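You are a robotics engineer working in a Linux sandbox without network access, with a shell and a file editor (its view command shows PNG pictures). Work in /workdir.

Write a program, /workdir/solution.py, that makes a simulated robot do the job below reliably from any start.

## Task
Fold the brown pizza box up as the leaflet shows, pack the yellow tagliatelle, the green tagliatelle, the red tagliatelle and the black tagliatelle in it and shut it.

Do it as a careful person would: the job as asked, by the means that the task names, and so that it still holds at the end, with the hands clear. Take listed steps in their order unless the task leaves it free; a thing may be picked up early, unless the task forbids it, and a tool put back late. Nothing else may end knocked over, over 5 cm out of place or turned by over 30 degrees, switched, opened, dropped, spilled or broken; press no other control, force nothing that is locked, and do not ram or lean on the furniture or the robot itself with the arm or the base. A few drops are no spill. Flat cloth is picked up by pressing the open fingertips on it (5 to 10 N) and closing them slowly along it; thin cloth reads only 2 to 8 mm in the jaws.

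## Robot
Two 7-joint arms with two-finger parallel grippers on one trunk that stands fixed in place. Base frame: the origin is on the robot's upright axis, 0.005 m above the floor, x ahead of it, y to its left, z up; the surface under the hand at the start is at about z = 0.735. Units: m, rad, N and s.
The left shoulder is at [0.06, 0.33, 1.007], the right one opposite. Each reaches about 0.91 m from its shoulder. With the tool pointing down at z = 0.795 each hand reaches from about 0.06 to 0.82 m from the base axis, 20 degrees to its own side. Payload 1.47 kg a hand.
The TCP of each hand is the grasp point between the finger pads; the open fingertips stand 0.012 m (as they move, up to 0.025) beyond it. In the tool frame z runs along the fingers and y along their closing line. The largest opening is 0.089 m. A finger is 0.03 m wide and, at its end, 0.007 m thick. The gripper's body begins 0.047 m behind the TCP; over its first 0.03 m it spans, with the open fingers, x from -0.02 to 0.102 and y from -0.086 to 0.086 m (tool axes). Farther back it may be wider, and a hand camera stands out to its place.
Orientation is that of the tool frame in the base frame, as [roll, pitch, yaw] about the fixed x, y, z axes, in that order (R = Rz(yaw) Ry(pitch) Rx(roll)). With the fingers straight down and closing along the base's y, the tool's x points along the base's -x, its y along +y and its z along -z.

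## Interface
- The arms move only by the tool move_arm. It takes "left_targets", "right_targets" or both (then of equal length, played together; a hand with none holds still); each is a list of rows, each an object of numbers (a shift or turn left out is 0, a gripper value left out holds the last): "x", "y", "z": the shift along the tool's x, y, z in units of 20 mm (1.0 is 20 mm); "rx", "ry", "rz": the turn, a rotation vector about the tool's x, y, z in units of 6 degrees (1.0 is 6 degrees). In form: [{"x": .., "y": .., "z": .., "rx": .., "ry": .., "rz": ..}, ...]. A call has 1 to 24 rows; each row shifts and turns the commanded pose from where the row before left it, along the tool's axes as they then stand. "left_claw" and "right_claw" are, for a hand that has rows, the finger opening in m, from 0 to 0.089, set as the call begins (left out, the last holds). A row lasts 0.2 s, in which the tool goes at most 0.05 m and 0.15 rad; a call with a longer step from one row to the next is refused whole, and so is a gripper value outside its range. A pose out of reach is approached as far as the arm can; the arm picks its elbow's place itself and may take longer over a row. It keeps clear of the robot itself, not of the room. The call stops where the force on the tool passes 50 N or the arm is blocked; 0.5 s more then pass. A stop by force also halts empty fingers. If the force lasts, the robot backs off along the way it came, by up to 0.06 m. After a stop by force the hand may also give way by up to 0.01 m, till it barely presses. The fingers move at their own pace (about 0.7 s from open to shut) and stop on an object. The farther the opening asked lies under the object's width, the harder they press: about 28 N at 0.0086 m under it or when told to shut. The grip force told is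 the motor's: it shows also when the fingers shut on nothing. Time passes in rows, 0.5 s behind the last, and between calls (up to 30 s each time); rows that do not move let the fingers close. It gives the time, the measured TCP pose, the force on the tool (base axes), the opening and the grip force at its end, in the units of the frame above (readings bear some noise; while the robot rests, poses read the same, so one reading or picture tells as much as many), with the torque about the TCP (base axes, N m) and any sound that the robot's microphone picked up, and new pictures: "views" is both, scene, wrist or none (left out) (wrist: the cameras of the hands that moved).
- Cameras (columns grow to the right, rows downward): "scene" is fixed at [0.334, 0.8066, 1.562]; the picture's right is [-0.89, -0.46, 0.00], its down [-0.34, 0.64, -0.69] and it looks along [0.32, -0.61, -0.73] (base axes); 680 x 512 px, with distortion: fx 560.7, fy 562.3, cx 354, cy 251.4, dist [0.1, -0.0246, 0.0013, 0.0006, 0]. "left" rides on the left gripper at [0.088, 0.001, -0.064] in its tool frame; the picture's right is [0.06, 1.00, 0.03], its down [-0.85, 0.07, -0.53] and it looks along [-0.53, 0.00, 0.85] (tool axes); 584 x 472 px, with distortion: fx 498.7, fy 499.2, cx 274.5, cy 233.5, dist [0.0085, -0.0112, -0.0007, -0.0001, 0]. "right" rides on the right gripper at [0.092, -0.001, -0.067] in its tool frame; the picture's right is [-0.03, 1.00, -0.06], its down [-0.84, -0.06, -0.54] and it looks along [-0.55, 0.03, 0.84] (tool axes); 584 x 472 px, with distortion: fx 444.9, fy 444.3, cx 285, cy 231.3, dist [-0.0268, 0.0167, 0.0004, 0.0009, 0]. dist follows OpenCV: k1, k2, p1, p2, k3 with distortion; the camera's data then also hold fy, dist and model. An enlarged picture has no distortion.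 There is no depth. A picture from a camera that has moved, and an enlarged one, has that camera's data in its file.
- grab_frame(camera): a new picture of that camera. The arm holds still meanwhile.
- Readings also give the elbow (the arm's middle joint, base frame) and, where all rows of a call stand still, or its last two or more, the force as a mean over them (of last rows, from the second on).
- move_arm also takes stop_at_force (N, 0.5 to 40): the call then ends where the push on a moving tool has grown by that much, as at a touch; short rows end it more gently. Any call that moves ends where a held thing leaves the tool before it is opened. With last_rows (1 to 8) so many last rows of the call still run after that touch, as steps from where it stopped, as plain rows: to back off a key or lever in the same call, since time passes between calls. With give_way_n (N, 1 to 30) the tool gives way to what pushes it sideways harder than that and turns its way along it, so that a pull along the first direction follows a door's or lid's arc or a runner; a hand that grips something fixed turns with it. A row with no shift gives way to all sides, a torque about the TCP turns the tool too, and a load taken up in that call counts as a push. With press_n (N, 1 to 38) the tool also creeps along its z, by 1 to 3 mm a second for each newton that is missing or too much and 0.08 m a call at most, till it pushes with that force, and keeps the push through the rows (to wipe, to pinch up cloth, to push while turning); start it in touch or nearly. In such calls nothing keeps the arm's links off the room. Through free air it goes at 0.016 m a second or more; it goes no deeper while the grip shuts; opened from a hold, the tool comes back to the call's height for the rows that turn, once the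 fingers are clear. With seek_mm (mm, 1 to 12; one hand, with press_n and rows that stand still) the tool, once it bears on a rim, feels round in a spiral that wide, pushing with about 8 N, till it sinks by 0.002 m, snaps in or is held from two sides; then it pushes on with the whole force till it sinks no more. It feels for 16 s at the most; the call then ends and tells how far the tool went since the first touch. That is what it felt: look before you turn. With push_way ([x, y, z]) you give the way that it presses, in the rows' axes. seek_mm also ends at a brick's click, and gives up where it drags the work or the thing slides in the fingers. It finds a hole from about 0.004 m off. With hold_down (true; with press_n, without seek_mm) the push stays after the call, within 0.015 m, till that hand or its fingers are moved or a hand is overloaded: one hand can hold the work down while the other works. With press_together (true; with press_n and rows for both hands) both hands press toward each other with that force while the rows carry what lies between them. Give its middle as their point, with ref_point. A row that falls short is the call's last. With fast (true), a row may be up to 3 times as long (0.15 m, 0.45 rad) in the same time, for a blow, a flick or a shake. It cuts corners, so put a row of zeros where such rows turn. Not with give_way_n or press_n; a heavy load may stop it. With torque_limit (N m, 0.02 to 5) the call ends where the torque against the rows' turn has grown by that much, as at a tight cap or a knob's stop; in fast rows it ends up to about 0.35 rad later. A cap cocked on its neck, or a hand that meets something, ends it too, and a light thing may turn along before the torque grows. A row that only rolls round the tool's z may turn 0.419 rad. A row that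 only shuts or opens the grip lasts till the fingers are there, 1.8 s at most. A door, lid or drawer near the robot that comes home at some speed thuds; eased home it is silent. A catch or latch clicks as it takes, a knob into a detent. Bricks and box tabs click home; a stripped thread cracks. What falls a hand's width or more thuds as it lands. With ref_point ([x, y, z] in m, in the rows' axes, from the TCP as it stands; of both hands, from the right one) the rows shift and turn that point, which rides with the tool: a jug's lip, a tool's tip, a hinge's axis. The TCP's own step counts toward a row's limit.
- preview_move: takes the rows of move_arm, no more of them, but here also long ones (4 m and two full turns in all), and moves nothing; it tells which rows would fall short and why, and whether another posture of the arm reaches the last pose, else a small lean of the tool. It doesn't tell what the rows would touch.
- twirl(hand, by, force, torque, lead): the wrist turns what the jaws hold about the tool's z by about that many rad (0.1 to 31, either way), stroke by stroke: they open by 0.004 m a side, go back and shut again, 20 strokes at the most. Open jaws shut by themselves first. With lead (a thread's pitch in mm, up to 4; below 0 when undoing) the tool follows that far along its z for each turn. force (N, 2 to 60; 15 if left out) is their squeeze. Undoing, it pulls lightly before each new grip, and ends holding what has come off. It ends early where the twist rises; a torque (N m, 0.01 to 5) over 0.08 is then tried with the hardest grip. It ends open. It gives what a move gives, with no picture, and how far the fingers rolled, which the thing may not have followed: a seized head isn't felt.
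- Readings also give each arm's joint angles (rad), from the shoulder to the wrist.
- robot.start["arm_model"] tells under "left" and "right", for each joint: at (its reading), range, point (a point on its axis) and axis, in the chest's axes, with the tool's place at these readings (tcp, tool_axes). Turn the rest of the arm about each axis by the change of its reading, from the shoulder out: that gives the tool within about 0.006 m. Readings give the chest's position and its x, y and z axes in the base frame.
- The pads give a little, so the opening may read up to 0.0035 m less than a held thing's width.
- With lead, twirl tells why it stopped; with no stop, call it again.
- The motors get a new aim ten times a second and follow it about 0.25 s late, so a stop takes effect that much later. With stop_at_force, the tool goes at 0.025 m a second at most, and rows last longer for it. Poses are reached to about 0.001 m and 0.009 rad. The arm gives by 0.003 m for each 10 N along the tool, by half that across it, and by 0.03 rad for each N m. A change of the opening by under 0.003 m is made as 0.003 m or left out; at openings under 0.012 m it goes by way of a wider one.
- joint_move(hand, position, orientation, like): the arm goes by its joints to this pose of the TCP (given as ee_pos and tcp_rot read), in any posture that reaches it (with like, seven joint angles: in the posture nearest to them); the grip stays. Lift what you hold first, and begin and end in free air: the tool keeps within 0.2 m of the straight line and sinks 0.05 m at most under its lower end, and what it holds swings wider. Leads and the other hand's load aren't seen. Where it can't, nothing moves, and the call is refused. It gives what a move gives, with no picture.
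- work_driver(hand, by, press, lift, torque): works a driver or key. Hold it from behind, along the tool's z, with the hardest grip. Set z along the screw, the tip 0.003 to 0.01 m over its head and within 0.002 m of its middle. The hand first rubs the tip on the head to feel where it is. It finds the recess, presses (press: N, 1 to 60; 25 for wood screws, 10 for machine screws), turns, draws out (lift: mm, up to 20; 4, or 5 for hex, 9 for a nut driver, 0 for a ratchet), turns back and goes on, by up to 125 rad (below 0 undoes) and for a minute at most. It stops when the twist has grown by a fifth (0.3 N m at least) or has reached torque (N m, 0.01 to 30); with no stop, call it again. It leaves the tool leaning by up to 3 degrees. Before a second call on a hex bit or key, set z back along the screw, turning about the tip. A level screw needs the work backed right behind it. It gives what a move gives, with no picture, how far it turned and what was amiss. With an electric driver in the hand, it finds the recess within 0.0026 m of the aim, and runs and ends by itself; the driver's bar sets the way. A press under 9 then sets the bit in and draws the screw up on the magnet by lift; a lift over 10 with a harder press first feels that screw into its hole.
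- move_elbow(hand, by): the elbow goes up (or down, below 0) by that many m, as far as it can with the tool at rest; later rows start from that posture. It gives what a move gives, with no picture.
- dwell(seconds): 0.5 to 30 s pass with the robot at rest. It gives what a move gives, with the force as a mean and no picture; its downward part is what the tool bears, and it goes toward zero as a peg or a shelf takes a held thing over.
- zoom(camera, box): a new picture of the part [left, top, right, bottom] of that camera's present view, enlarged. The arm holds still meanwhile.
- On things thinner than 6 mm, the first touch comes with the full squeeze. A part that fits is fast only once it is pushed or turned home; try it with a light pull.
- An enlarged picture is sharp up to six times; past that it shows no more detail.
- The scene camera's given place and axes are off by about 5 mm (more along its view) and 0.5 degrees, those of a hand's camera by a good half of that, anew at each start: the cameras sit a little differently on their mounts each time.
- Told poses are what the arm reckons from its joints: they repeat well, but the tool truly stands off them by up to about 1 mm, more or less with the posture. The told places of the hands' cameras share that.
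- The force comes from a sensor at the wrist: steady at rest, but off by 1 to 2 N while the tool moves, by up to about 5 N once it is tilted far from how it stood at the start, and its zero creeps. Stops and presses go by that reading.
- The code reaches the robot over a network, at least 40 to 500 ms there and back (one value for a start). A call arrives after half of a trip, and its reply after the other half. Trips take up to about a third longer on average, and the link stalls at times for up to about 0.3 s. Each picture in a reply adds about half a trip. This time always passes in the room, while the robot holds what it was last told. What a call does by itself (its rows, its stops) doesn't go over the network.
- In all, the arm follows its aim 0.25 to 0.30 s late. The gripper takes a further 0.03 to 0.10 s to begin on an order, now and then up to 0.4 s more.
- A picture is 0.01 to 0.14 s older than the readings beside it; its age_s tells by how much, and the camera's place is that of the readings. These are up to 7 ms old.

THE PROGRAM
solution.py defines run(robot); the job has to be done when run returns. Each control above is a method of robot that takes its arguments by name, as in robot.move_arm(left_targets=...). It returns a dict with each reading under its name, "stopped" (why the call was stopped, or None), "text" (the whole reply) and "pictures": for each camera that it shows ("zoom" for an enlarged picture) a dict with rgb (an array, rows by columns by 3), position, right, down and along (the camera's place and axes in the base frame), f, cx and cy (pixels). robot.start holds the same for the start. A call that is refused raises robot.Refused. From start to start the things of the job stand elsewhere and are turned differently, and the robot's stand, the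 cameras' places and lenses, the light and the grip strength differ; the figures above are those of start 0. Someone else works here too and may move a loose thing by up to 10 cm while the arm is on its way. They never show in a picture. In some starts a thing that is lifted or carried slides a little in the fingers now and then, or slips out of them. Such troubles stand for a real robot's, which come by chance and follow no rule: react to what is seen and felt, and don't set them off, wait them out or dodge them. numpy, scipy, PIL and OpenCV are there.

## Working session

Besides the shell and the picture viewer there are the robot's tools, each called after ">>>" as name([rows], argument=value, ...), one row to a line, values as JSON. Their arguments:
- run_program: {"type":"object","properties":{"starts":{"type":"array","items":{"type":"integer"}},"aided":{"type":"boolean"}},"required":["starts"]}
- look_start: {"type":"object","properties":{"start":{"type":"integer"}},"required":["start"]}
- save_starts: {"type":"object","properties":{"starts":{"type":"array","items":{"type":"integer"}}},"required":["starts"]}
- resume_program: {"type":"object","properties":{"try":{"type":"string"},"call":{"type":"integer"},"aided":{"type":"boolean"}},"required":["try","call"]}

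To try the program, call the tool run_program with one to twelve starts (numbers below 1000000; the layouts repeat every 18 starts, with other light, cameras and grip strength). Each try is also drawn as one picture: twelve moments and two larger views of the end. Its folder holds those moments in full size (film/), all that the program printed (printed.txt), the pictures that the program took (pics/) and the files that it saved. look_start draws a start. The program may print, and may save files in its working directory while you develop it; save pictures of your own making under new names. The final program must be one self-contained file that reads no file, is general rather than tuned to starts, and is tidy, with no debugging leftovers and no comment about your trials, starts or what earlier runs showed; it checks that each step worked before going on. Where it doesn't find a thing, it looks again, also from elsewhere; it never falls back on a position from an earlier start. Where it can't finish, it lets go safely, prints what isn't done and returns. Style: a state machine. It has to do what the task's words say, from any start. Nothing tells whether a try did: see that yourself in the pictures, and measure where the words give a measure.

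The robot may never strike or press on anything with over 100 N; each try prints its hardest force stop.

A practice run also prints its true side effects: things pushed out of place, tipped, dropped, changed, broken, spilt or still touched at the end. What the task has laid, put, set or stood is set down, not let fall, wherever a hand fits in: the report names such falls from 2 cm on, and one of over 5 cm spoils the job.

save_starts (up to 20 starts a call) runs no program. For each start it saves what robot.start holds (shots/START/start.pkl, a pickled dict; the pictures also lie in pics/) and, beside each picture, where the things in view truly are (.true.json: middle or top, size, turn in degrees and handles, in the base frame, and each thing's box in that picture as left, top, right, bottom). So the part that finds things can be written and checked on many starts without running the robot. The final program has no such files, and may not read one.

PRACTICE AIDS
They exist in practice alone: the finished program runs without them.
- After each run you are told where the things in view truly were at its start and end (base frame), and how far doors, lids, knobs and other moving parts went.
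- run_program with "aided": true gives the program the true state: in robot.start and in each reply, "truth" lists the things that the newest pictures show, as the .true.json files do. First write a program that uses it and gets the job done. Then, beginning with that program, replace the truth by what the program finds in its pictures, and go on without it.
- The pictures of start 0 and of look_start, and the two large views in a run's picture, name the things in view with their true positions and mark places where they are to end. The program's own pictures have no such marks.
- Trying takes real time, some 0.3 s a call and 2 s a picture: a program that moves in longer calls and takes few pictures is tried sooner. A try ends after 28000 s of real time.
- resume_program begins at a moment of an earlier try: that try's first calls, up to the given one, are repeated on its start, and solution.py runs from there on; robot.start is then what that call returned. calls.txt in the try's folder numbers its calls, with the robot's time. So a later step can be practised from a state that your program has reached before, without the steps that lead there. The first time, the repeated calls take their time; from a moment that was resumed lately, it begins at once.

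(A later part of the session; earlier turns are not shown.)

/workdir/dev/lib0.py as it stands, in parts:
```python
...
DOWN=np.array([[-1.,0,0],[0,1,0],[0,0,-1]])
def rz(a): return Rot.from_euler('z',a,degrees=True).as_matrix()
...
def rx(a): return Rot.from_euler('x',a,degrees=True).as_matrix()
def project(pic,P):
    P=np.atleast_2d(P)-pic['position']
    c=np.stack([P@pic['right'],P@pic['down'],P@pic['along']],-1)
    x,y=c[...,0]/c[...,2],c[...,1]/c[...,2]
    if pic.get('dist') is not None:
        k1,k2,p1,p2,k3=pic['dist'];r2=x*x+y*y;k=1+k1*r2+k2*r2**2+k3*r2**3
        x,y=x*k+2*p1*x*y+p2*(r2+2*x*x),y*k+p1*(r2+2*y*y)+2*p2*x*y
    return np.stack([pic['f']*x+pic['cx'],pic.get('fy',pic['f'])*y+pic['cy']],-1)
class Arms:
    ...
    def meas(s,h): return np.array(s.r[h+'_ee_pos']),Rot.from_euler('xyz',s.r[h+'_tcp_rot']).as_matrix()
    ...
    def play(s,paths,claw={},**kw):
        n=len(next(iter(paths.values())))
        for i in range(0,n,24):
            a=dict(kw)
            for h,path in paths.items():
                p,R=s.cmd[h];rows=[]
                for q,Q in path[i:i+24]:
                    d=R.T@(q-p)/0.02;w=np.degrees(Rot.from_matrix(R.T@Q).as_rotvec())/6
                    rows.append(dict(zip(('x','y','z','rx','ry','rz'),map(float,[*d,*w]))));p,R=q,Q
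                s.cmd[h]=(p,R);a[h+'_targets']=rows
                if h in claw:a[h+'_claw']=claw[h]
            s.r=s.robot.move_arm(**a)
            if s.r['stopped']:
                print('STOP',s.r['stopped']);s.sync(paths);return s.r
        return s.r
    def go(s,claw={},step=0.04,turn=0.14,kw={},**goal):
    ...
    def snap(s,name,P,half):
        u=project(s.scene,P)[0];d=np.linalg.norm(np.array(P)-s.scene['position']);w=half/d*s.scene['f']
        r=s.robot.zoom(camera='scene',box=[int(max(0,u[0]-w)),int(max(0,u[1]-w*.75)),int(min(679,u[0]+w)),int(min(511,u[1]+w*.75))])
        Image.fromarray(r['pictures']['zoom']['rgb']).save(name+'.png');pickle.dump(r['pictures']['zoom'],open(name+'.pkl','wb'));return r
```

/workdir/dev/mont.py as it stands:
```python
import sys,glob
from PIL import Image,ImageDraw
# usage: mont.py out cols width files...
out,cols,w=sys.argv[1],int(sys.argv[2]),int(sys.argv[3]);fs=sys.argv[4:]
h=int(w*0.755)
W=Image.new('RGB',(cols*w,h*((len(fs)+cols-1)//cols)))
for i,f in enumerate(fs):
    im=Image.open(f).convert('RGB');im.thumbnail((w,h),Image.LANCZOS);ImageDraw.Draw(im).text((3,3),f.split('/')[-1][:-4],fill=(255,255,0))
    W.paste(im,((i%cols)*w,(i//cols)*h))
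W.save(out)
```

>>> run_program(starts=[13], aided=true)

```text
start 13: the program ran to its end; ended at 9 s after 10 calls; force stops 0; side effects: none; picture: runs/004_start13/film.png
truly, at the start (base frame, m): brown pizza box middle [0.556, 0.299, 0.743], turned 1.0 degrees; tagliatelle middle [0.55, -0.087, 0.754], turned -94.0 degrees; brown pizza box inside top [0.556, 0.301, 0.744], turned 1.0 degrees; tagliatelle middle [0.575, 0.04, 0.754], turned 179.0 degrees; tagliatelle middle [0.45, 0.061, 0.754], turned 115.0 degrees; tagliatelle middle [0.671, -0.085, 0.754], turned -147.0 degrees; brown pizza box left side middle [0.448, 0.297, 0.743], turned to -0.0 degrees (shut 90.0, open 0.0); brown pizza box left front ear middle [0.45, 0.185, 0.743], turned to -0.0 degrees (shut 90.0, open 0.0); brown pizza box left back ear middle [0.446, 0.41, 0.743], turned to 0.0 degrees (shut 90.0, open 0.0); brown pizza box front wall middle [0.558, 0.186, 0.743], turned to -0.0 degrees (shut 90.0, open 0.0); brown pizza box inner wall middle [0.559, 0.127, 0.743], turned to -0.0 degrees (shut 90.0, open 0.0); brown pizza box wall top middle [0.559, 0.156, 0.743], turned to -0.0 degrees (shut 90.0, open 0.0); brown pizza box back wall middle [0.554, 0.413, 0.743], turned to -0.0 degrees (shut 90.0, open 0.0); brown pizza box right side middle [0.664, 0.301, 0.743], turned to -0.0 degrees (shut 90.0, open 0.0); brown pizza box left lid wing middle [0.454, 0.522, 0.743], turned to 0.0 degrees (shut 90.0, open 0.0); brown pizza box right front ear middle [0.666, 0.189, 0.743], turned to -0.0 degrees (shut 90.0, open 0.0)
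truly, at the end (base frame, m): brown pizza box middle [0.556, 0.299, 0.743], turned 1.0 degrees; tagliatelle middle [0.55, -0.087, 0.754], turned -94.0 degrees; brown pizza box inside top [0.556, 0.301, 0.744], turned 1.0 degrees; tagliatelle middle [0.575, 0.04, 0.754], turned 179.0 degrees; tagliatelle middle [0.45, 0.061, 0.754], turned 115.0 degrees; tagliatelle middle [0.671, -0.085, 0.754], turned -147.0 degrees; brown pizza box right side middle [0.664, 0.301, 0.743], turned to -0.0 degrees (shut 90.0, open 0.0); brown pizza box front wall middle [0.558, 0.186, 0.743], turned to -0.0 degrees (shut 90.0, open 0.0); brown pizza box back wall middle [0.554, 0.413, 0.743], turned to -0.0 degrees (shut 90.0, open 0.0); brown pizza box left side middle [0.448, 0.297, 0.743], turned to -0.0 degrees (shut 90.0, open 0.0); brown pizza box wall top middle [0.559, 0.156, 0.743], turned to -0.0 degrees (shut 90.0, open 0.0); brown pizza box right front ear middle [0.666, 0.189, 0.743], turned to -0.0 degrees (shut 90.0, open 0.0); brown pizza box right back ear middle [0.662, 0.414, 0.743], turned to 0.0 degrees (shut 90.0, open 0.0); brown pizza box left front ear middle [0.45, 0.185, 0.743], turned to -0.0 degrees (shut 90.0, open 0.0); brown pizza box inner wall middle [0.559, 0.127, 0.743], turned to -0.0 degrees (shut 90.0, open 0.0); brown pizza box left back ear middle [0.446, 0.41, 0.743], turned to 0.0 degrees (shut 90.0, open 0.0)
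truly, parts that move: brown pizza box left side turns from 90 (shut) to 0 (open) degrees: -0 at the start, -0 to -0 on the way, -0 at the end; brown pizza box left front ear turns from 90 (shut) to 0 (open) degrees: -0 at the start, -0 to -0 on the way, -0 at the end; brown pizza box left back ear turns from 90 (shut) to 0 (open) degrees: 0 at the start, 0 to 0 on the way, 0 at the end; brown pizza box front wall turns from 90 (shut) to 0 (open) degrees: -0 at the start, -0 to -0 on the way, -0 at the end; brown pizza box inner wall turns from 90 (shut) to 0 (open) degrees: -0 at the start, -0 to -0 on the way, -0 at the end; brown pizza box wall top turns from 90 (shut) to 0 (open) degrees: -0 at the start, -0 to -0 on the way, -0 at the end; brown pizza box back wall turns from 90 (shut) to 0 (open) degrees: -0 at the start, -0 to -0 on the way, -0 at the end; brown pizza box right side turns from 90 (shut) to 0 (open) degrees: -0 at the start, -0 to -0 on the way, -0 at the end
```

```bash
cd /workdir && cat > tmp/g.py <<'E'
import sys,glob;sys.path.insert(0,'dev')
from lib0 import *
d=sorted(glob.glob('runs/*'))[-1]
for n in ['g_open','g_shut','g_side','g_open2','g_shut2','g_side2']:
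    pic=pickle.load(open(f'{d}/{n}.pkl','rb'));q,R=pickle.load(open(f'{d}/{n}_pose.pkl','rb'))
    im=(255*(pic['rgb']/255.)**0.6).astype(np.uint8)
    ax=R[:,0] if 'side' in n else R[:,1]
    st=10 if n[-1]=='2' else 20
    for a in range(-120,121,st):
        for z in range(-200,41,st):
            u=project(pic,q+ax*a/1000+R[:,2]*z/1000)[0].astype(int)
            cv2.circle(im,tuple(map(int,u)),3 if a==z==0 else 1,(255,0,0),-1)
            if z==40 or(z==20 and st==10): cv2.putText(im,str(a),(int(u[0])-8,int(u[1])+14),0,0.35,(0,0,255))
            if a==(-120 if st==20 else -40): cv2.putText(im,str(z),(int(u[0])-8,int(u[1])-3),0,0.35,(0,0,255))
    Image.fromarray(im).save(f'tmp/{n}.png')
E
python3 tmp/g.py; python3 dev/mont.py tmp/m.png 3 640 tmp/g_{open,shut,side,open2,shut2,side2}.png
```

```text
(no output)
```

View /workdir/tmp/m.png

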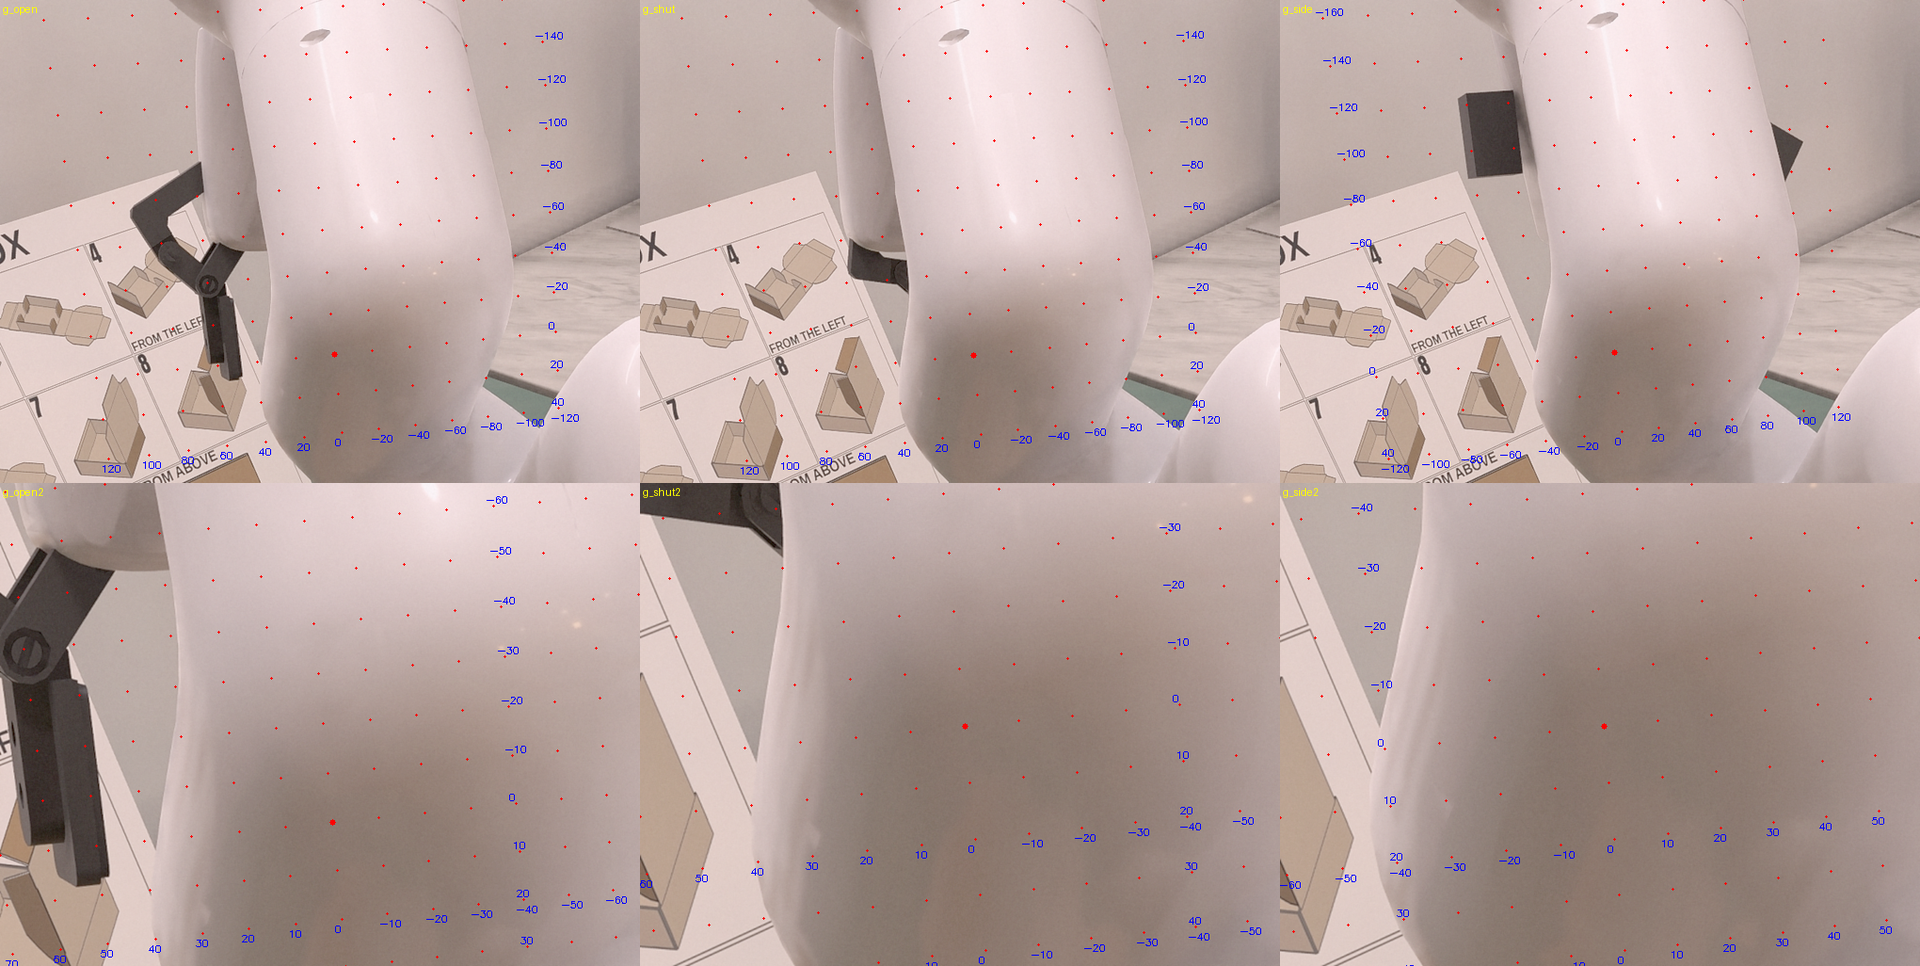

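```bash
cd /workdir && cat >> dev/lib0.py <<'E'
LOG=open('log.txt','w') if __name__!='lib0' else None
def log(*a):
    LOG.write(' '.join(str(x) for x in a)+'\n');LOG.flush()
def tip_len(w):
    y=0.035465-(0.0889-w)/2
    return 0.012-0.042039+np.sqrt(0.055**2-y*y)
SH={'left side':'Ls','right side':'Rs','left front ear':'LFe','right front ear':'RFe','left back ear':'LBe','right back ear':'RBe','front wall':'F','wall top':'T','inner wall':'I','back wall':'B','lid':'Lid','left lid wing':'Lw','right lid wing':'Rw'}
class Ex(Arms):
    def __init__(s,robot):
        super().__init__(robot);s.w={h:s.r[h+'_gripper_width'] for h in s.cmd};s.frame()
    def frame(s,r=None):
        for t in (r or s.r).get('truth',[]):
            if t['name']=='brown pizza box':
                s.o=np.array([*t['centre'][:2],getattr(s,'z0',t['foot_top_z'][0])]);s.B=rz(t['yaw'])
    def ang(s,r=None):
        o=''
        for t in (r or s.r).get('truth',[]):
            if t['name']=='brown pizza box': o+=f"box{t['centre']} {t['yaw']} t{t['tilt']} "
            if 'now' in t and abs(t['now'])>0.4: o+=f"{SH.get(t['name'][16:],t['name'][16:])}={t['now']:.0f} "
        return o
    def P(s,h,xyz,R,w=None):
        Q=s.B@R;return s.o+s.B@(np.array(xyz,float)/1000)-Q[:,2]*tip_len(s.w[h] if w is None else w),Q
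    def tip(s,h):
        p,R=s.meas(h);return s.B.T@(p+R[:,2]*tip_len(s.r[h+'_gripper_width'])-s.o)*1000
    def st(s,tag,hs=('left','right')):
        o=f"{tag} t{s.r['t']} "
        for h in hs:
            f=s.r.get(h+'_mean force',s.r[h+'_force'])
            o+=f"{h[0]}:{np.round(s.tip(h),1).tolist()} F{np.round(s.B.T@f,1).tolist()} w{s.r[h+'_gripper_width']*1000:.1f} "
        extra=[l for l in s.r['text'].split('\n') if not l.startswith(('t:','left_','right_','chest','left joints allow','right joints allow'))]
        log(o+s.ang(),*extra)
    def mv(s,h,xyz,R,w=None,step=0.04,turn=0.14,**kw):
        if w is not None: s.w[h]=w
        return s.go(claw={} if w is None else {h:w},step=step,turn=turn,kw=kw,**{h:s.P(h,xyz,R)})
    def path(s,h,pts,w=None,still=0,**kw):
        if w is not None: s.w[h]=w
        pts=list(pts)+[pts[-1]]*still
        return s.play({h:[s.P(h,*p) for p in pts]},{} if w is None else {h:w},**kw)
    def shot(s,name,xyz=(0,0,30),half=0.2):
        return s.snap(name,s.o+s.B@(np.array(xyz,float)/1000),half)
E
cat > dev/e2.py <<'E'
def run(robot):
    A=Ex(robot)
    def shot(n,half,off):
        q,R=A.meas('left');A.snap(n,q-off*R[:,2],half);pickle.dump((q,R),open(n+'_pose.pkl','wb'))
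    p=np.array([0.55,0.35,0.95])
    A.go(left=(p,rz(16)@DOWN),claw={'left':0});A.go(left=(p,rz(16)@DOWN))
    shot('g_side',0.17,0.07);shot('g_side2',0.06,0.0)
    A.go(left=(p,rz(150)@DOWN))
    A.go(left=(p,rz(286)@DOWN));A.st('turned');log(A.r['left_joint angles'])
    shot('g_shut',0.17,0.07);shot('g_shut2',0.06,0.0)
    A.go(left=(p,rz(286)@DOWN),claw={'left':0.089})
    shot('g_open',0.17,0.07);shot('g_open2',0.08,0.02)
    RL=rx(-0)@rz(270)@DOWN
    RR=rx(35)@rz(-270)@DOWN
    A.go(right=(A.cmd['right'][0],rz(-140)@DOWN))
    A.go(right=(A.cmd['right'][0],rz(-270)@DOWN))
    A.mv('right',(-20,-50,80),RR,w=0);A.st('r above')
    A.mv('right',(-20,-50,15),RR);A.st('r above')
    A.mv('right',(-20,-50,-5),RR,step=0.002,stop_at_force=5);A.st('r touch')
    t=A.tip('right')
    A.mv('right',t-[0,0,3],RR);A.st('r press')
    A.mv('left',(150,30,60),RL,w=0);A.mv('left',(150,30,10),RL);A.st('l above')
    A.mv('left',(150,30,-5),RL,step=0.001,stop_at_force=3);A.st('l touch')
    z=A.tip('left')[2]
    A.path('left',[((150,30,z+0.7),RL)],still=2,views='both');A.st('l up')
    for x in (146,144,143,142,141.5,141,140.5):
        A.path('left',[((x,30,z+0.7),RL)],still=2);A.st(f'x{x}')
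        if (A.B.T@A.r['left_mean force'])[0]>5: break
    for a in (3,6,10,15,20,30,40,50,60,70,80,90,100):
        A.path('left',[((x-54+54*np.cos(np.radians(a)),30,z+0.7+min(54*np.sin(np.radians(a)),45)),RL)],still=2);A.st(f'a{a}')
        if a in(20,90): A.shot(f's{a}',(80,0,30),0.15)
    t=A.tip('left')
    for d in (5,10,15,20,25,30,40,50):
        A.path('left',[(t+[d,0,0],RL)],still=2);A.st(f'd{d}')
    for k in range(3):
        A.r=robot.dwell(seconds=10);A.st('dwell')
    A.shot('end',(80,0,30),0.15)
E
cat dev/lib0.py dev/e2.py > solution.py
```

```text
(no output)
```

>>> run_program(starts=[5], aided=true)

```text
start 5: the program ran to its end; ended at 103 s after 55 calls; force stops 0; side effects: gift box is still touched; picture: runs/005_start5/film.png
truly, at the start (base frame, m): brown pizza box middle [0.506, 0.111, 0.743], turned 4.0 degrees; tagliatelle middle [0.606, -0.122, 0.755], turned -168.0 degrees; brown pizza box inside top [0.506, 0.113, 0.744], turned 4.0 degrees; tagliatelle middle [0.66, -0.338, 0.755], turned 7.0 degrees; tagliatelle middle [0.719, -0.097, 0.755], turned 76.0 degrees; tagliatelle middle [0.727, -0.189, 0.755], turned -147.0 degrees; brown pizza box right back ear middle [0.605, 0.231, 0.743], turned to 0.0 degrees (shut 90.0, open 0.0); brown pizza box back wall middle [0.497, 0.224, 0.743], turned to -0.0 degrees (shut 90.0, open 0.0); brown pizza box right side middle [0.614, 0.119, 0.743], turned to -0.0 degrees (shut 90.0, open 0.0); brown pizza box right lid wing middle [0.586, 0.342, 0.743], turned to 0.0 degrees (shut 90.0, open 0.0); brown pizza box lid middle [0.489, 0.332, 0.743], turned to 0.0 degrees (shut 90.0, open 0.0); brown pizza box left back ear middle [0.389, 0.215, 0.743], turned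 to 0.0 degrees (shut 90.0, open 0.0); brown pizza box left side middle [0.398, 0.103, 0.743], turned to -0.0 degrees (shut 90.0, open 0.0); brown pizza box right front ear middle [0.622, 0.007, 0.743], turned to -0.0 degrees (shut 90.0, open 0.0); brown pizza box inner wall middle [0.519, -0.061, 0.743], turned to -0.0 degrees (shut 90.0, open 0.0); brown pizza box left lid wing middle [0.391, 0.327, 0.743], turned to 0.0 degrees (shut 90.0, open 0.0)
truly, at the end (base frame, m): brown pizza box middle [0.507, 0.112, 0.743], turned 5.0 degrees; tagliatelle middle [0.606, -0.122, 0.755], turned -168.0 degrees; brown pizza box inside top [0.507, 0.113, 0.744], turned 5.0 degrees; brown pizza box front wall middle [0.516, -0.001, 0.743], turned to 0.0 degrees (shut 90.0, open 0.0); brown pizza box right side middle [0.615, 0.12, 0.743], turned to -0.0 degrees (shut 90.0, open 0.0); brown pizza box wall top middle [0.518, -0.031, 0.743], turned to -0.0 degrees (shut 90.0, open 0.0); brown pizza box left front ear middle [0.408, -0.009, 0.743], turned to -0.0 degrees (shut 90.0, open 0.0); brown pizza box right back ear middle [0.605, 0.233, 0.743], turned to 0.0 degrees (shut 90.0, open 0.0); brown pizza box inner wall middle [0.52, -0.06, 0.743], turned to -0.0 degrees (shut 90.0, open 0.0); brown pizza box left side middle [0.399, 0.103, 0.743], turned to 0.0 degrees (shut 90.0, open 0.0); brown pizza box right front ear middle [0.623, 0.008, 0.743], turned to 0.0 degrees (shut 90.0, open 0.0); brown pizza box back wall middle [0.498, 0.225, 0.743], turned to -0.0 degrees (shut 90.0, open 0.0); brown pizza box left back ear middle [0.39, 0.215, 0.743], turned to -0.0 degrees (shut 90.0, open 0.0); brown pizza box right lid wing middle [0.586, 0.344, 0.743], turned to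 0.0 degrees (shut 90.0, open 0.0); brown pizza box lid middle [0.489, 0.332, 0.743], turned to 0.0 degrees (shut 90.0, open 0.0); pizza box leaflet middle [0.892, 0.21, 0.874], turned -96.0 degrees
truly, parts that move: brown pizza box right back ear turns from 90 (shut) to 0 (open) degrees: 0 at the start, 0 to 0 on the way, 0 at the end; brown pizza box back wall turns from 90 (shut) to 0 (open) degrees: -0 at the start, -0 to -0 on the way, -0 at the end; brown pizza box right side turns from 90 (shut) to 0 (open) degrees: -0 at the start, -0 to -0 on the way, -0 at the end; brown pizza box right lid wing turns from 90 (shut) to 0 (open) degrees: 0 at the start, 0 to 0 on the way, 0 at the end; brown pizza box lid turns from 90 (shut) to 0 (open) degrees: 0 at the start, 0 to 0 on the way, 0 at the end; brown pizza box left back ear turns from 90 (shut) to 0 (open) degrees: 0 at the start, 0 to 0 on the way, -0 at the end; brown pizza box left side turns from 90 (shut) to 0 (open) degrees: -0 at the start, -0 to -0 on the way, 0 at the end; brown pizza box right front ear turns from 90 (shut) to 0 (open) degrees: -0 at the start, -0 to -0 on the way, 0 at the end
STOP stopped in row 5 (right hand): the force on the tool changed by as much as was asked; the commanded pose now lies on the row's line, as far along as the tool got
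STOP stopped in row 13 (left hand): the force on the tool changed by as much as was asked; the commanded pose now lies on the row's line, as far along as the tool got
```

```bash
cd /workdir; cat $(ls -d runs/*|tail -1)/log.txt; python3 tmp/g.py; python3 dev/mont.py tmp/m.png 3 640 tmp/g_{open,shut,side,open2,shut2,side2}.png
```

```text
turned t11.2 l:[61.0, 235.4, 184.9] F[0.0, 0.0, -0.5] w0.0 r:[-55.2, -351.4, 250.7] F[-0.2, -0.3, -0.2] w88.8 box[0.506, 0.111, 0.743] 4.0 t0 
[2.187, -0.143, -2.189, 1.99, -0.133, 1.072, 1.904]
r above t24.7 l:[60.8, 235.1, 197.2] F[-0.5, 0.0, -0.2] w88.8 r:[-18.6, -51.4, 79.7] F[0.8, -0.5, -0.4] w0.0 box[0.506, 0.111, 0.743] 4.0 t0 
r above t25.8 l:[60.8, 235.2, 197.2] F[-0.4, 0.4, -0.5] w88.8 r:[-18.6, -50.9, 14.5] F[0.7, -0.1, -0.3] w0.0 box[0.506, 0.111, 0.743] 4.0 t0 
r touch t27.3 l:[60.9, 235.3, 197.1] F[-0.1, 0.3, -0.4] w88.8 r:[-18.6, -49.9, 12.2] F[0.9, -0.5, -0.3] w0.0 box[0.506, 0.111, 0.743] 4.0 t0  stopped in row 5 (right hand): the force on the tool changed by as much as was asked; the commanded pose now lies on the row's line, as far along as the tool got
r press t28.1 l:[60.8, 235.2, 197.2] F[-0.3, 0.3, -0.6] w88.8 r:[-18.8, -50.0, 12.0] F[0.3, -1.0, 4.1] w0.0 box[0.506, 0.111, 0.743] 4.0 t0 
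l above t31.2 l:[150.9, 29.3, 11.6] F[-0.7, 0.4, 0.2] w0.0 r:[-18.5, -49.9, 12.0] F[0.6, 0.6, 4.3] w0.0 box[0.506, 0.111, 0.743] 4.0 t0 
l touch t34.5 l:[150.4, 29.7, 0.4] F[-0.4, 0.4, 0.1] w0.0 r:[-18.5, -50.0, 12.2] F[0.9, -0.2, 0.2] w0.0 box[0.506, 0.111, 0.743] 4.0 t0  stopped in row 13 (left hand): the force on the tool changed by as much as was asked; the commanded pose now lies on the row's line, as far along as the tool got
l up t35.7 l:[150.4, 29.7, 0.4] F[-0.3, 0.5, -0.1] w0.0 r:[-18.5, -50.0, 12.1] F[0.9, -0.4, 0.1] w0.0 box[0.506, 0.111, 0.743] 4.0 t0 
x146 t37.0 l:[146.0, 29.5, 1.2] F[-0.1, 0.1, -0.3] w0.0 r:[-18.5, -50.0, 12.1] F[0.8, -0.5, 0.0] w0.0 box[0.506, 0.111, 0.743] 4.0 t0 
x144 t38.4 l:[144.0, 30.1, 1.1] F[0.0, 0.3, -0.4] w0.0 r:[-18.5, -50.0, 12.1] F[0.8, -0.5, -0.0] w0.0 box[0.506, 0.111, 0.743] 4.0 t0 
x143 t39.7 l:[143.0, 29.8, 1.0] F[0.2, 0.1, -0.3] w0.0 r:[-18.5, -50.0, 12.1] F[0.8, -0.5, -0.0] w0.0 box[0.506, 0.111, 0.743] 4.0 t0 
x142 t40.9 l:[142.2, 29.5, 1.4] F[0.2, 0.2, -0.2] w0.0 r:[-18.5, -50.0, 12.1] F[0.8, -0.5, -0.0] w0.0 box[0.506, 0.111, 0.743] 4.0 t0 
x141.5 t42.1 l:[142.2, 29.5, 1.3] F[0.3, 0.2, -0.2] w0.0 r:[-18.5, -50.0, 12.1] F[0.8, -0.5, -0.0] w0.0 box[0.506, 0.111, 0.743] 4.0 t0 
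x141 t43.4 l:[141.2, 29.3, 1.1] F[0.4, 0.1, -0.0] w0.0 r:[-18.5, -50.0, 12.1] F[0.7, -0.6, 0.0] w0.0 box[0.506, 0.111, 0.743] 4.0 t0 
x140.5 t44.6 l:[141.2, 29.3, 1.1] F[0.4, 0.0, 0.0] w0.0 r:[-18.5, -50.0, 12.1] F[0.7, -0.6, 0.0] w0.0 box[0.506, 0.111, 0.743] 4.0 t0 
a3 t45.8 l:[140.8, 29.5, 3.9] F[0.1, 0.5, -0.4] w0.0 r:[-18.5, -50.0, 12.1] F[0.9, -0.5, -0.1] w0.0 box[0.506, 0.111, 0.743] 4.0 t0 
a6 t47.1 l:[140.6, 29.6, 6.4] F[-0.1, 0.1, -0.4] w0.0 r:[-18.5, -50.0, 12.1] F[0.9, -0.5, 0.0] w0.0 box[0.506, 0.111, 0.743] 4.0 t0 
a10 t48.3 l:[139.2, 29.4, 10.2] F[-0.1, 0.2, -0.3] w0.0 r:[-18.5, -50.0, 12.1] F[0.9, -0.5, 0.0] w0.0 box[0.506, 0.111, 0.743] 4.0 t0 
a15 t49.5 l:[139.0, 29.6, 15.1] F[-0.2, 0.3, -0.4] w0.0 r:[-18.5, -50.0, 12.1] F[0.9, -0.4, 0.0] w0.0 box[0.506, 0.111, 0.743] 4.0 t0 
a20 t50.8 l:[137.7, 29.6, 19.2] F[0.0, -0.0, -0.6] w0.0 r:[-18.5, -50.0, 12.1] F[0.8, -0.4, 0.1] w0.0 box[0.506, 0.111, 0.743] 4.0 t0 
a30 t52.4 l:[133.0, 29.6, 27.6] F[0.3, 0.1, -0.4] w0.0 r:[-18.4, -50.0, 12.1] F[0.9, -0.4, 0.1] w0.0 box[0.506, 0.111, 0.743] 5.0 t0 
a40 t53.6 l:[127.6, 30.3, 35.4] F[-0.2, 0.2, -0.4] w0.0 r:[-18.5, -50.0, 12.1] F[0.7, -0.5, 0.1] w0.0 box[0.506, 0.111, 0.743] 5.0 t0 
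a50 t54.8 l:[120.9, 30.2, 42.0] F[-0.4, 0.0, -0.3] w0.0 r:[-18.4, -50.0, 12.1] F[0.9, -0.5, 0.1] w0.0 box[0.506, 0.111, 0.743] 5.0 t0 
a60 t56.0 l:[113.3, 29.5, 45.6] F[-0.1, -0.1, -0.3] w0.0 r:[-18.5, -50.0, 12.1] F[0.8, -0.5, 0.1] w0.0 box[0.506, 0.111, 0.743] 5.0 t0 
a70 t57.3 l:[104.9, 30.0, 45.6] F[-0.1, 0.1, -0.3] w0.0 r:[-18.4, -50.0, 12.1] F[0.9, -0.4, 0.0] w0.0 box[0.506, 0.112, 0.743] 5.0 t0 
a80 t58.5 l:[95.8, 30.4, 45.8] F[-0.4, 0.4, -0.6] w0.0 r:[-18.5, -50.0, 12.1] F[0.8, -0.5, 0.1] w0.0 box[0.506, 0.112, 0.743] 5.0 t0 
a90 t59.8 l:[86.5, 30.5, 45.8] F[0.0, 0.3, -0.1] w0.0 r:[-18.5, -50.0, 12.1] F[0.8, -0.4, 0.0] w0.0 box[0.506, 0.112, 0.743] 5.0 t0 
a100 t61.4 l:[76.7, 29.8, 45.5] F[-0.0, -0.1, -0.2] w0.0 r:[-18.5, -50.0, 12.1] F[0.8, -0.4, 0.1] w0.0 box[0.506, 0.112, 0.743] 5.0 t0 
d5 t62.6 l:[80.9, 29.8, 45.5] F[-0.1, 0.4, -0.8] w0.0 r:[-18.5, -50.0, 12.1] F[0.8, -0.4, 0.1] w0.0 box[0.506, 0.112, 0.743] 5.0 t0 
d10 t63.8 l:[87.0, 30.1, 45.2] F[-0.3, 0.4, -0.6] w0.0 r:[-18.5, -50.0, 12.1] F[0.9, -0.4, 0.0] w0.0 box[0.506, 0.112, 0.743] 5.0 t0 
d15 t65.1 l:[91.7, 30.0, 44.7] F[-0.1, 0.0, -0.6] w0.0 r:[-18.5, -50.0, 12.1] F[0.8, -0.5, 0.1] w0.0 box[0.507, 0.112, 0.743] 5.0 t0 
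d20 t66.3 l:[96.7, 29.6, 44.9] F[0.0, 0.3, -0.4] w0.0 r:[-18.5, -50.0, 12.1] F[0.8, -0.5, 0.0] w0.0 box[0.507, 0.112, 0.743] 5.0 t0 
d25 t67.5 l:[101.3, 29.7, 45.2] F[-0.1, 0.1, -0.5] w0.0 r:[-18.5, -50.0, 12.1] F[0.8, -0.6, 0.1] w0.0 box[0.507, 0.112, 0.743] 5.0 t0 
d30 t68.8 l:[105.9, 30.1, 44.8] F[0.2, 0.2, -0.6] w0.0 r:[-18.5, -50.0, 12.1] F[0.9, -0.5, 0.0] w0.0 box[0.507, 0.112, 0.743] 5.0 t0 
d40 t70.0 l:[116.4, 29.9, 45.3] F[-0.2, 0.5, -0.4] w0.0 r:[-18.5, -50.0, 12.1] F[0.9, -0.5, 0.0] w0.0 box[0.507, 0.112, 0.743] 5.0 t0 
d50 t71.2 l:[126.5, 29.5, 45.0] F[-0.1, 0.1, -0.4] w0.0 r:[-18.5, -50.0, 12.1] F[0.8, -0.5, 0.1] w0.0 box[0.507, 0.112, 0.743] 5.0 t0 
dwell t81.8 l:[126.5, 29.5, 45.0] F[-0.3, 0.1, -0.4] w0.0 r:[-18.5, -50.0, 12.2] F[0.7, -0.3, 0.1] w0.0 box[0.507, 0.112, 0.743] 5.0 t0 
dwell t92.4 l:[126.5, 29.5, 45.0] F[-0.3, 0.2, -0.3] w0.0 r:[-18.4, -50.0, 12.2] F[0.8, -0.4, 0.1] w0.0 box[0.507, 0.112, 0.743] 5.0 t0 
dwell t103.0 l:[126.5, 29.5, 45.0] F[-0.4, 0.1, -0.3] w0.0 r:[-18.4, -50.0, 12.1] F[0.9, -0.4, 0.2] w0.0 box[0.507, 0.112, 0.743] 5.0 t0 
```

View /workdir/tmp/m.png

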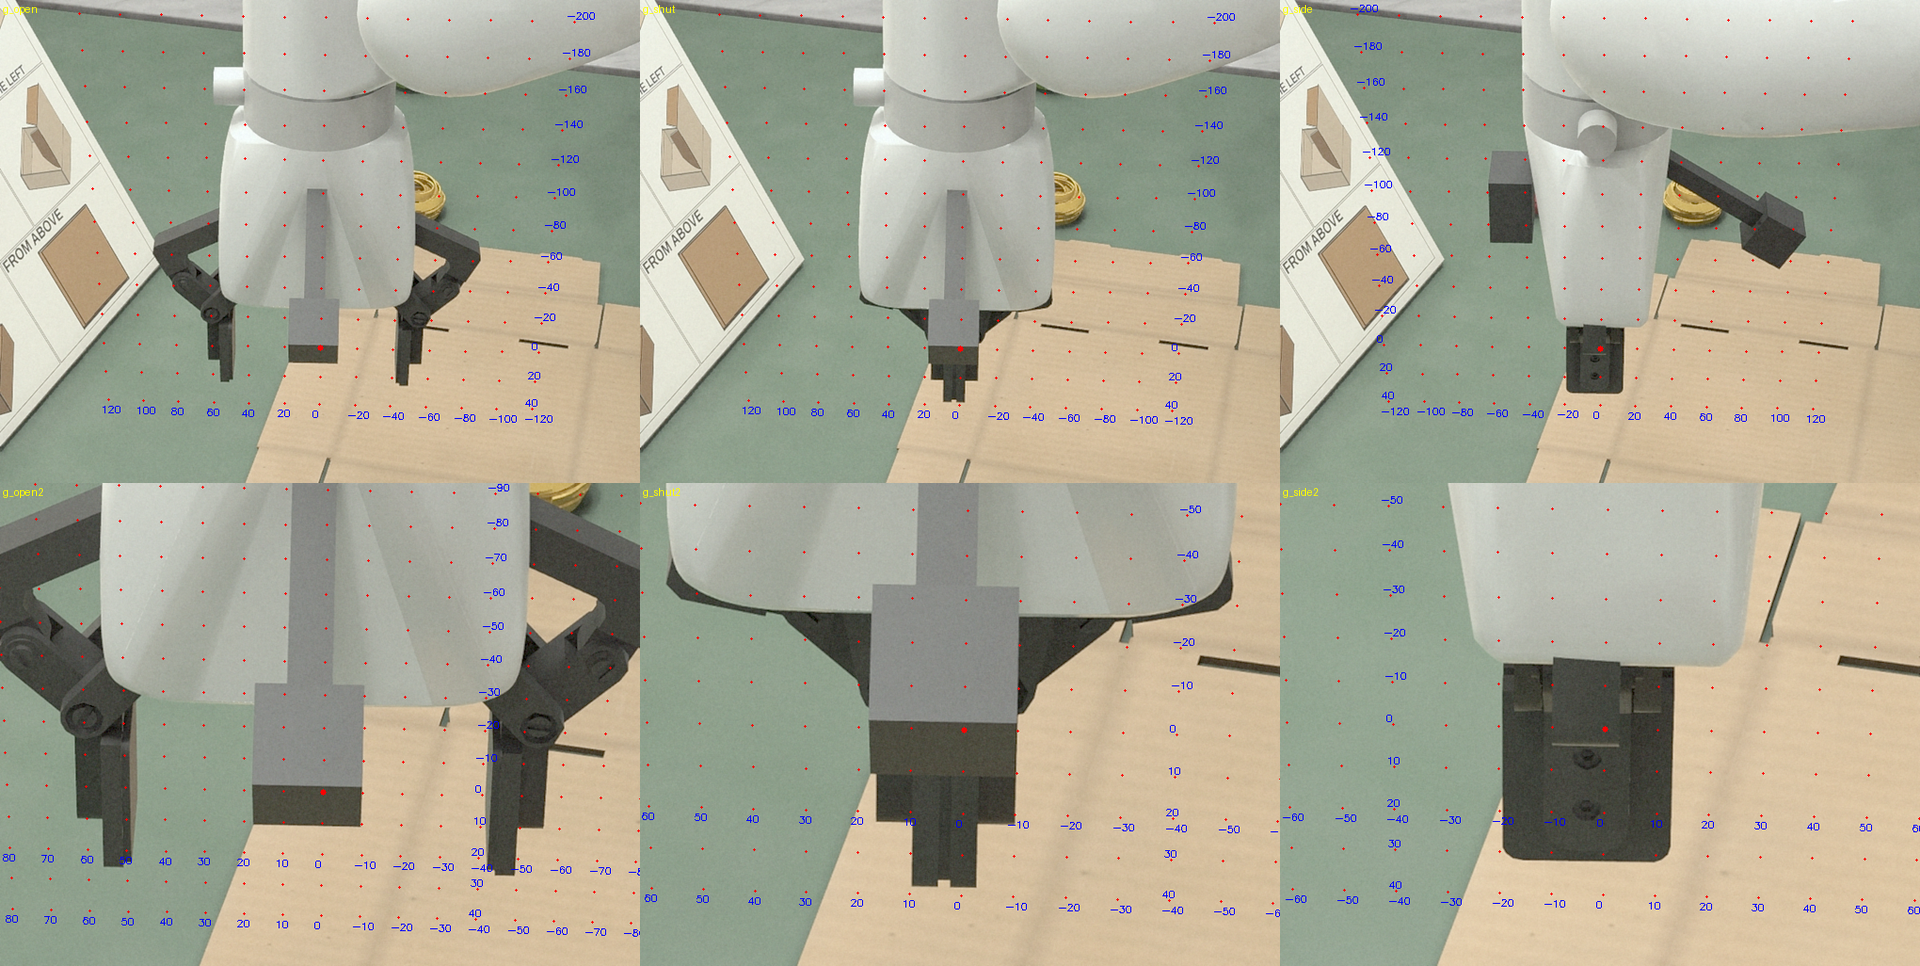

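```bash
cd /workdir && python3 - <<'E'
s=open('dev/lib0.py').read()
s=s.replace("print('STOP',s.r['stopped']);","")
s=s.replace("log(o+s.ang(),*extra)","log(o.replace(', ',' ')+s.ang().replace(', ',' '),*[e[:150].replace('the force on the tool changed by as much as was asked; the commanded pose now lies on the row','F|').split('|')[0] for e in extra])")
open('dev/lib0.py','w').write(s)
E
cat > dev/e2.py <<'E'
def run(robot):
    A=Ex(robot)
    RL=rx(-0)@rz(270)@DOWN
    RR=rx(35)@rz(-270)@DOWN
    t=A.tip('right')
    A.path('right',[(t,RR)],still=5,press_n=15,hold_down=True,push_way=list(RR.T@[0,0,-1.]));A.st('r press')
    z=0.4;L=('left',)
    for x in (143,141,140,139,138,137,136):
        A.path('left',[((x,30,z+0.7),RL)],still=2);A.st(f'x{x}')
        if (A.B.T@A.r['left_mean force'])[0]>4: break
    for a in (3,6,10,15,20,30,45,60,75,90,100):
        A.path('left',[((x-54+54*np.cos(np.radians(a)),30,z+0.7+min(54*np.sin(np.radians(a)),45)),RL)],still=2);A.st(f'a{a}',L)
        if a in(20,90): A.shot(f's{a}',(80,0,30),0.15)
    t=A.tip('left')
    for d in (5,10,20,30,40,50):
        A.path('left',[(t+[d,0,0],RL)],still=2);A.st(f'd{d}',L)
    A.r=robot.dwell(seconds=10);A.st('dwell')
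E
cat dev/lib0.py dev/e2.py > solution.py; cat runs/005_start5/calls.txt | sed -n 18,24p
```

```text
18 30.2 s move_arm
19 31.2 s move_arm
20 34.5 s move_arm
21 35.7 s move_arm
22 37.0 s move_arm
23 38.4 s move_arm
24 39.7 s move_arm
```

>>> resume_program(try="005_start5", call=21, aided=true)

```text
start 5: the program ran to its end; ended at 79 s after 28 calls; force stops 0; side effects: gift box is still touched; picture: runs/006_start5/film.png
truly, at the start (base frame, m): brown pizza box middle [0.506, 0.111, 0.743], turned 4.0 degrees; tagliatelle middle [0.606, -0.122, 0.755], turned -168.0 degrees; brown pizza box inside top [0.506, 0.113, 0.744], turned 4.0 degrees; tagliatelle middle [0.66, -0.338, 0.755], turned 7.0 degrees; tagliatelle middle [0.719, -0.097, 0.755], turned 76.0 degrees; tagliatelle middle [0.727, -0.189, 0.755], turned -147.0 degrees; brown pizza box right back ear middle [0.605, 0.231, 0.743], turned to 0.0 degrees (shut 90.0, open 0.0); brown pizza box back wall middle [0.497, 0.224, 0.743], turned to -0.0 degrees (shut 90.0, open 0.0); brown pizza box right side middle [0.614, 0.119, 0.743], turned to -0.0 degrees (shut 90.0, open 0.0); brown pizza box right lid wing middle [0.586, 0.342, 0.743], turned to 0.0 degrees (shut 90.0, open 0.0); brown pizza box lid middle [0.489, 0.332, 0.743], turned to 0.0 degrees (shut 90.0, open 0.0); brown pizza box left back ear middle [0.389, 0.215, 0.743], turned to 0.0 degrees (shut 90.0, open 0.0); brown pizza box left side middle [0.398, 0.103, 0.743], turned to -0.0 degrees (shut 90.0, open 0.0); brown pizza box right front ear middle [0.622, 0.007, 0.743], turned to -0.0 degrees (shut 90.0, open 0.0); brown pizza box inner wall middle [0.519, -0.061, 0.743], turned to -0.0 degrees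 (shut 90.0, open 0.0); brown pizza box left lid wing middle [0.391, 0.327, 0.743], turned to 0.0 degrees (shut 90.0, open 0.0)
truly, at the end (base frame, m): brown pizza box middle [0.508, 0.113, 0.743], turned 5.0 degrees; tagliatelle middle [0.606, -0.122, 0.755], turned -168.0 degrees; brown pizza box inside top [0.508, 0.114, 0.744], turned 5.0 degrees; tagliatelle middle [0.719, -0.097, 0.755], turned 76.0 degrees; brown pizza box front wall middle [0.517, 0.0, 0.743], turned to 0.0 degrees (shut 90.0, open 0.0); brown pizza box right side middle [0.616, 0.121, 0.743], turned to 0.0 degrees (shut 90.0, open 0.0); brown pizza box wall top middle [0.519, -0.03, 0.743], turned to -0.0 degrees (shut 90.0, open 0.0); brown pizza box left front ear middle [0.409, -0.008, 0.743], turned to 0.0 degrees (shut 90.0, open 0.0); brown pizza box right back ear middle [0.607, 0.234, 0.743], turned to 0.0 degrees (shut 90.0, open 0.0); brown pizza box inner wall middle [0.522, -0.059, 0.743], turned to -0.0 degrees (shut 90.0, open 0.0); brown pizza box left side middle [0.4, 0.104, 0.743], turned to 0.0 degrees (shut 90.0, open 0.0); brown pizza box right front ear middle [0.625, 0.009, 0.743], turned to 0.0 degrees (shut 90.0, open 0.0); brown pizza box back wall middle [0.499, 0.226, 0.743], turned to 0.0 degrees (shut 90.0, open 0.0); brown pizza box left back ear middle [0.391, 0.216, 0.743], turned to 0.0 degrees (shut 90.0, open 0.0); brown pizza box right lid wing middle [0.587, 0.345, 0.743], turned to 0.0 degrees (shut 90.0, open 0.0); brown pizza box lid middle [0.49, 0.333, 0.743], turned to -0.0 degrees (shut 90.0, open 0.0)
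truly, parts that move: brown pizza box right back ear turns from 90 (shut) to 0 (open) degrees: 0 at the start, 0 to 0 on the way, 0 at the end; brown pizza box back wall turns from 90 (shut) to 0 (open) degrees: -0 at the start, -0 to -0 on the way, 0 at the end; brown pizza box right side turns from 90 (shut) to 0 (open) degrees: -0 at the start, -0 to -0 on the way, 0 at the end; brown pizza box right lid wing turns from 90 (shut) to 0 (open) degrees: 0 at the start, 0 to 0 on the way, 0 at the end; brown pizza box lid turns from 90 (shut) to 0 (open) degrees: 0 at the start, 0 to 0 on the way, -0 at the end; brown pizza box left back ear turns from 90 (shut) to 0 (open) degrees: 0 at the start, 0 to 0 on the way, 0 at the end; brown pizza box left side turns from 90 (shut) to 0 (open) degrees: -0 at the start, -0 to -0 on the way, 0 at the end; brown pizza box right front ear turns from 90 (shut) to 0 (open) degrees: -0 at the start, -0 to -0 on the way, 0 at the end
```

```bash
cd /workdir; cat $(ls -d runs/*|tail -1)/log.txt
```

```text
r press t37.6 l:[149.9 29.6 1.3] F[-0.3 0.5 -0.1] w0.0 r:[-17.0 -49.0 11.8] F[-3.3 -3.5 14.4] w0.0 box[0.508 0.112 0.743] 5.0 t0 
x143 t38.9 l:[142.6 30.1 1.7] F[0.3 0.6 -0.2] w0.0 r:[-17.0 -49.0 11.8] F[-2.4 -3.1 14.0] w0.0 box[0.508 0.112 0.743] 5.0 t0 
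x141 t40.1 l:[140.7 29.7 3.0] F[1.4 0.8 1.7] w0.0 r:[-17.0 -49.0 11.8] F[-2.4 -3.1 14.0] w0.0 box[0.508 0.112 0.743] 5.0 t0 
x140 t41.4 l:[139.5 29.7 3.3] F[1.3 -0.2 1.9] w0.0 r:[-17.0 -49.0 11.8] F[-2.3 -3.0 13.9] w0.0 box[0.508 0.112 0.743] 5.0 t0 
x139 t42.6 l:[139.4 29.8 3.1] F[1.7 -0.1 3.0] w0.0 r:[-17.0 -49.0 11.8] F[-2.3 -3.0 13.9] w0.0 box[0.508 0.112 0.743] 5.0 t0 
x138 t43.8 l:[137.5 30.8 3.2] F[1.0 -0.2 2.8] w0.0 r:[-17.0 -49.0 11.8] F[-2.2 -3.0 13.9] w0.0 box[0.508 0.112 0.743] 5.0 t0 
x137 t45.0 l:[137.6 30.8 3.2] F[1.7 -0.1 3.0] w0.0 r:[-17.0 -49.0 11.8] F[-2.2 -3.0 13.9] w0.0 box[0.508 0.112 0.743] 5.0 t0 
x136 t46.3 l:[136.6 30.7 3.2] F[2.1 0.3 2.9] w0.0 r:[-17.0 -48.9 11.8] F[-2.2 -3.0 13.9] w0.0 box[0.508 0.112 0.743] 5.0 t0 
a3 t47.5 l:[135.3 30.3 4.5] F[0.0 0.3 -0.4] w0.0 box[0.508 0.112 0.743] 5.0 t0 
a6 t48.7 l:[135.1 30.1 7.3] F[-0.2 0.2 -0.7] w0.0 box[0.508 0.112 0.743] 5.0 t0 
a10 t50.0 l:[134.5 30.2 11.1] F[-0.4 -0.2 -0.7] w0.0 box[0.508 0.112 0.743] 5.0 t0 
a15 t51.2 l:[133.2 29.9 15.5] F[-0.2 -0.0 -0.5] w0.0 box[0.508 0.112 0.743] 5.0 t0 
a20 t52.4 l:[132.4 30.0 20.6] F[0.3 0.3 -0.5] w0.0 box[0.508 0.113 0.743] 5.0 t0 
a30 t54.0 l:[127.9 30.4 28.8] F[0.1 0.2 -0.2] w0.0 box[0.508 0.113 0.743] 5.0 t0 
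a45 t55.2 l:[119.7 30.6 39.9] F[-0.3 -0.0 -0.2] w0.0 box[0.508 0.113 0.743] 5.0 t0 
a60 t56.5 l:[108.4 30.4 46.5] F[-0.4 0.1 -0.6] w0.0 box[0.508 0.113 0.743] 5.0 t0 
a75 t57.7 l:[95.2 29.9 46.0] F[-0.0 0.0 -0.4] w0.0 box[0.508 0.113 0.743] 5.0 t0 
a90 t58.9 l:[81.1 30.7 46.3] F[0.1 0.3 -0.5] w0.0 box[0.508 0.113 0.743] 5.0 t0 
a100 t60.5 l:[71.9 30.7 46.2] F[-0.4 0.2 -0.4] w0.0 box[0.508 0.113 0.743] 5.0 t0 
d5 t61.8 l:[76.0 30.6 46.4] F[-0.1 0.1 -0.6] w0.0 box[0.508 0.113 0.743] 5.0 t0 
d10 t63.1 l:[80.8 30.9 47.0] F[-0.2 0.2 -0.6] w0.0 box[0.508 0.113 0.743] 5.0 t0 
d20 t64.3 l:[91.5 30.9 46.6] F[0.1 0.3 -0.7] w0.0 box[0.508 0.113 0.743] 5.0 t0 
d30 t65.5 l:[101.3 31.4 46.6] F[0.2 0.4 -0.5] w0.0 box[0.508 0.113 0.743] 5.0 t0 
d40 t66.8 l:[110.8 31.4 47.1] F[0.1 0.3 -0.5] w0.0 box[0.508 0.113 0.743] 5.0 t0 
d50 t68.0 l:[121.3 31.3 46.7] F[0.0 -0.0 -0.4] w0.0 box[0.508 0.113 0.743] 5.0 t0 
dwell t78.6 l:[121.2 31.3 46.7] F[0.1 0.0 -0.5] w0.0 r:[-16.5 -48.6 11.8] F[-2.6 -3.2 15.4] w0.0 box[0.508 0.113 0.743] 5.0 t0 
```

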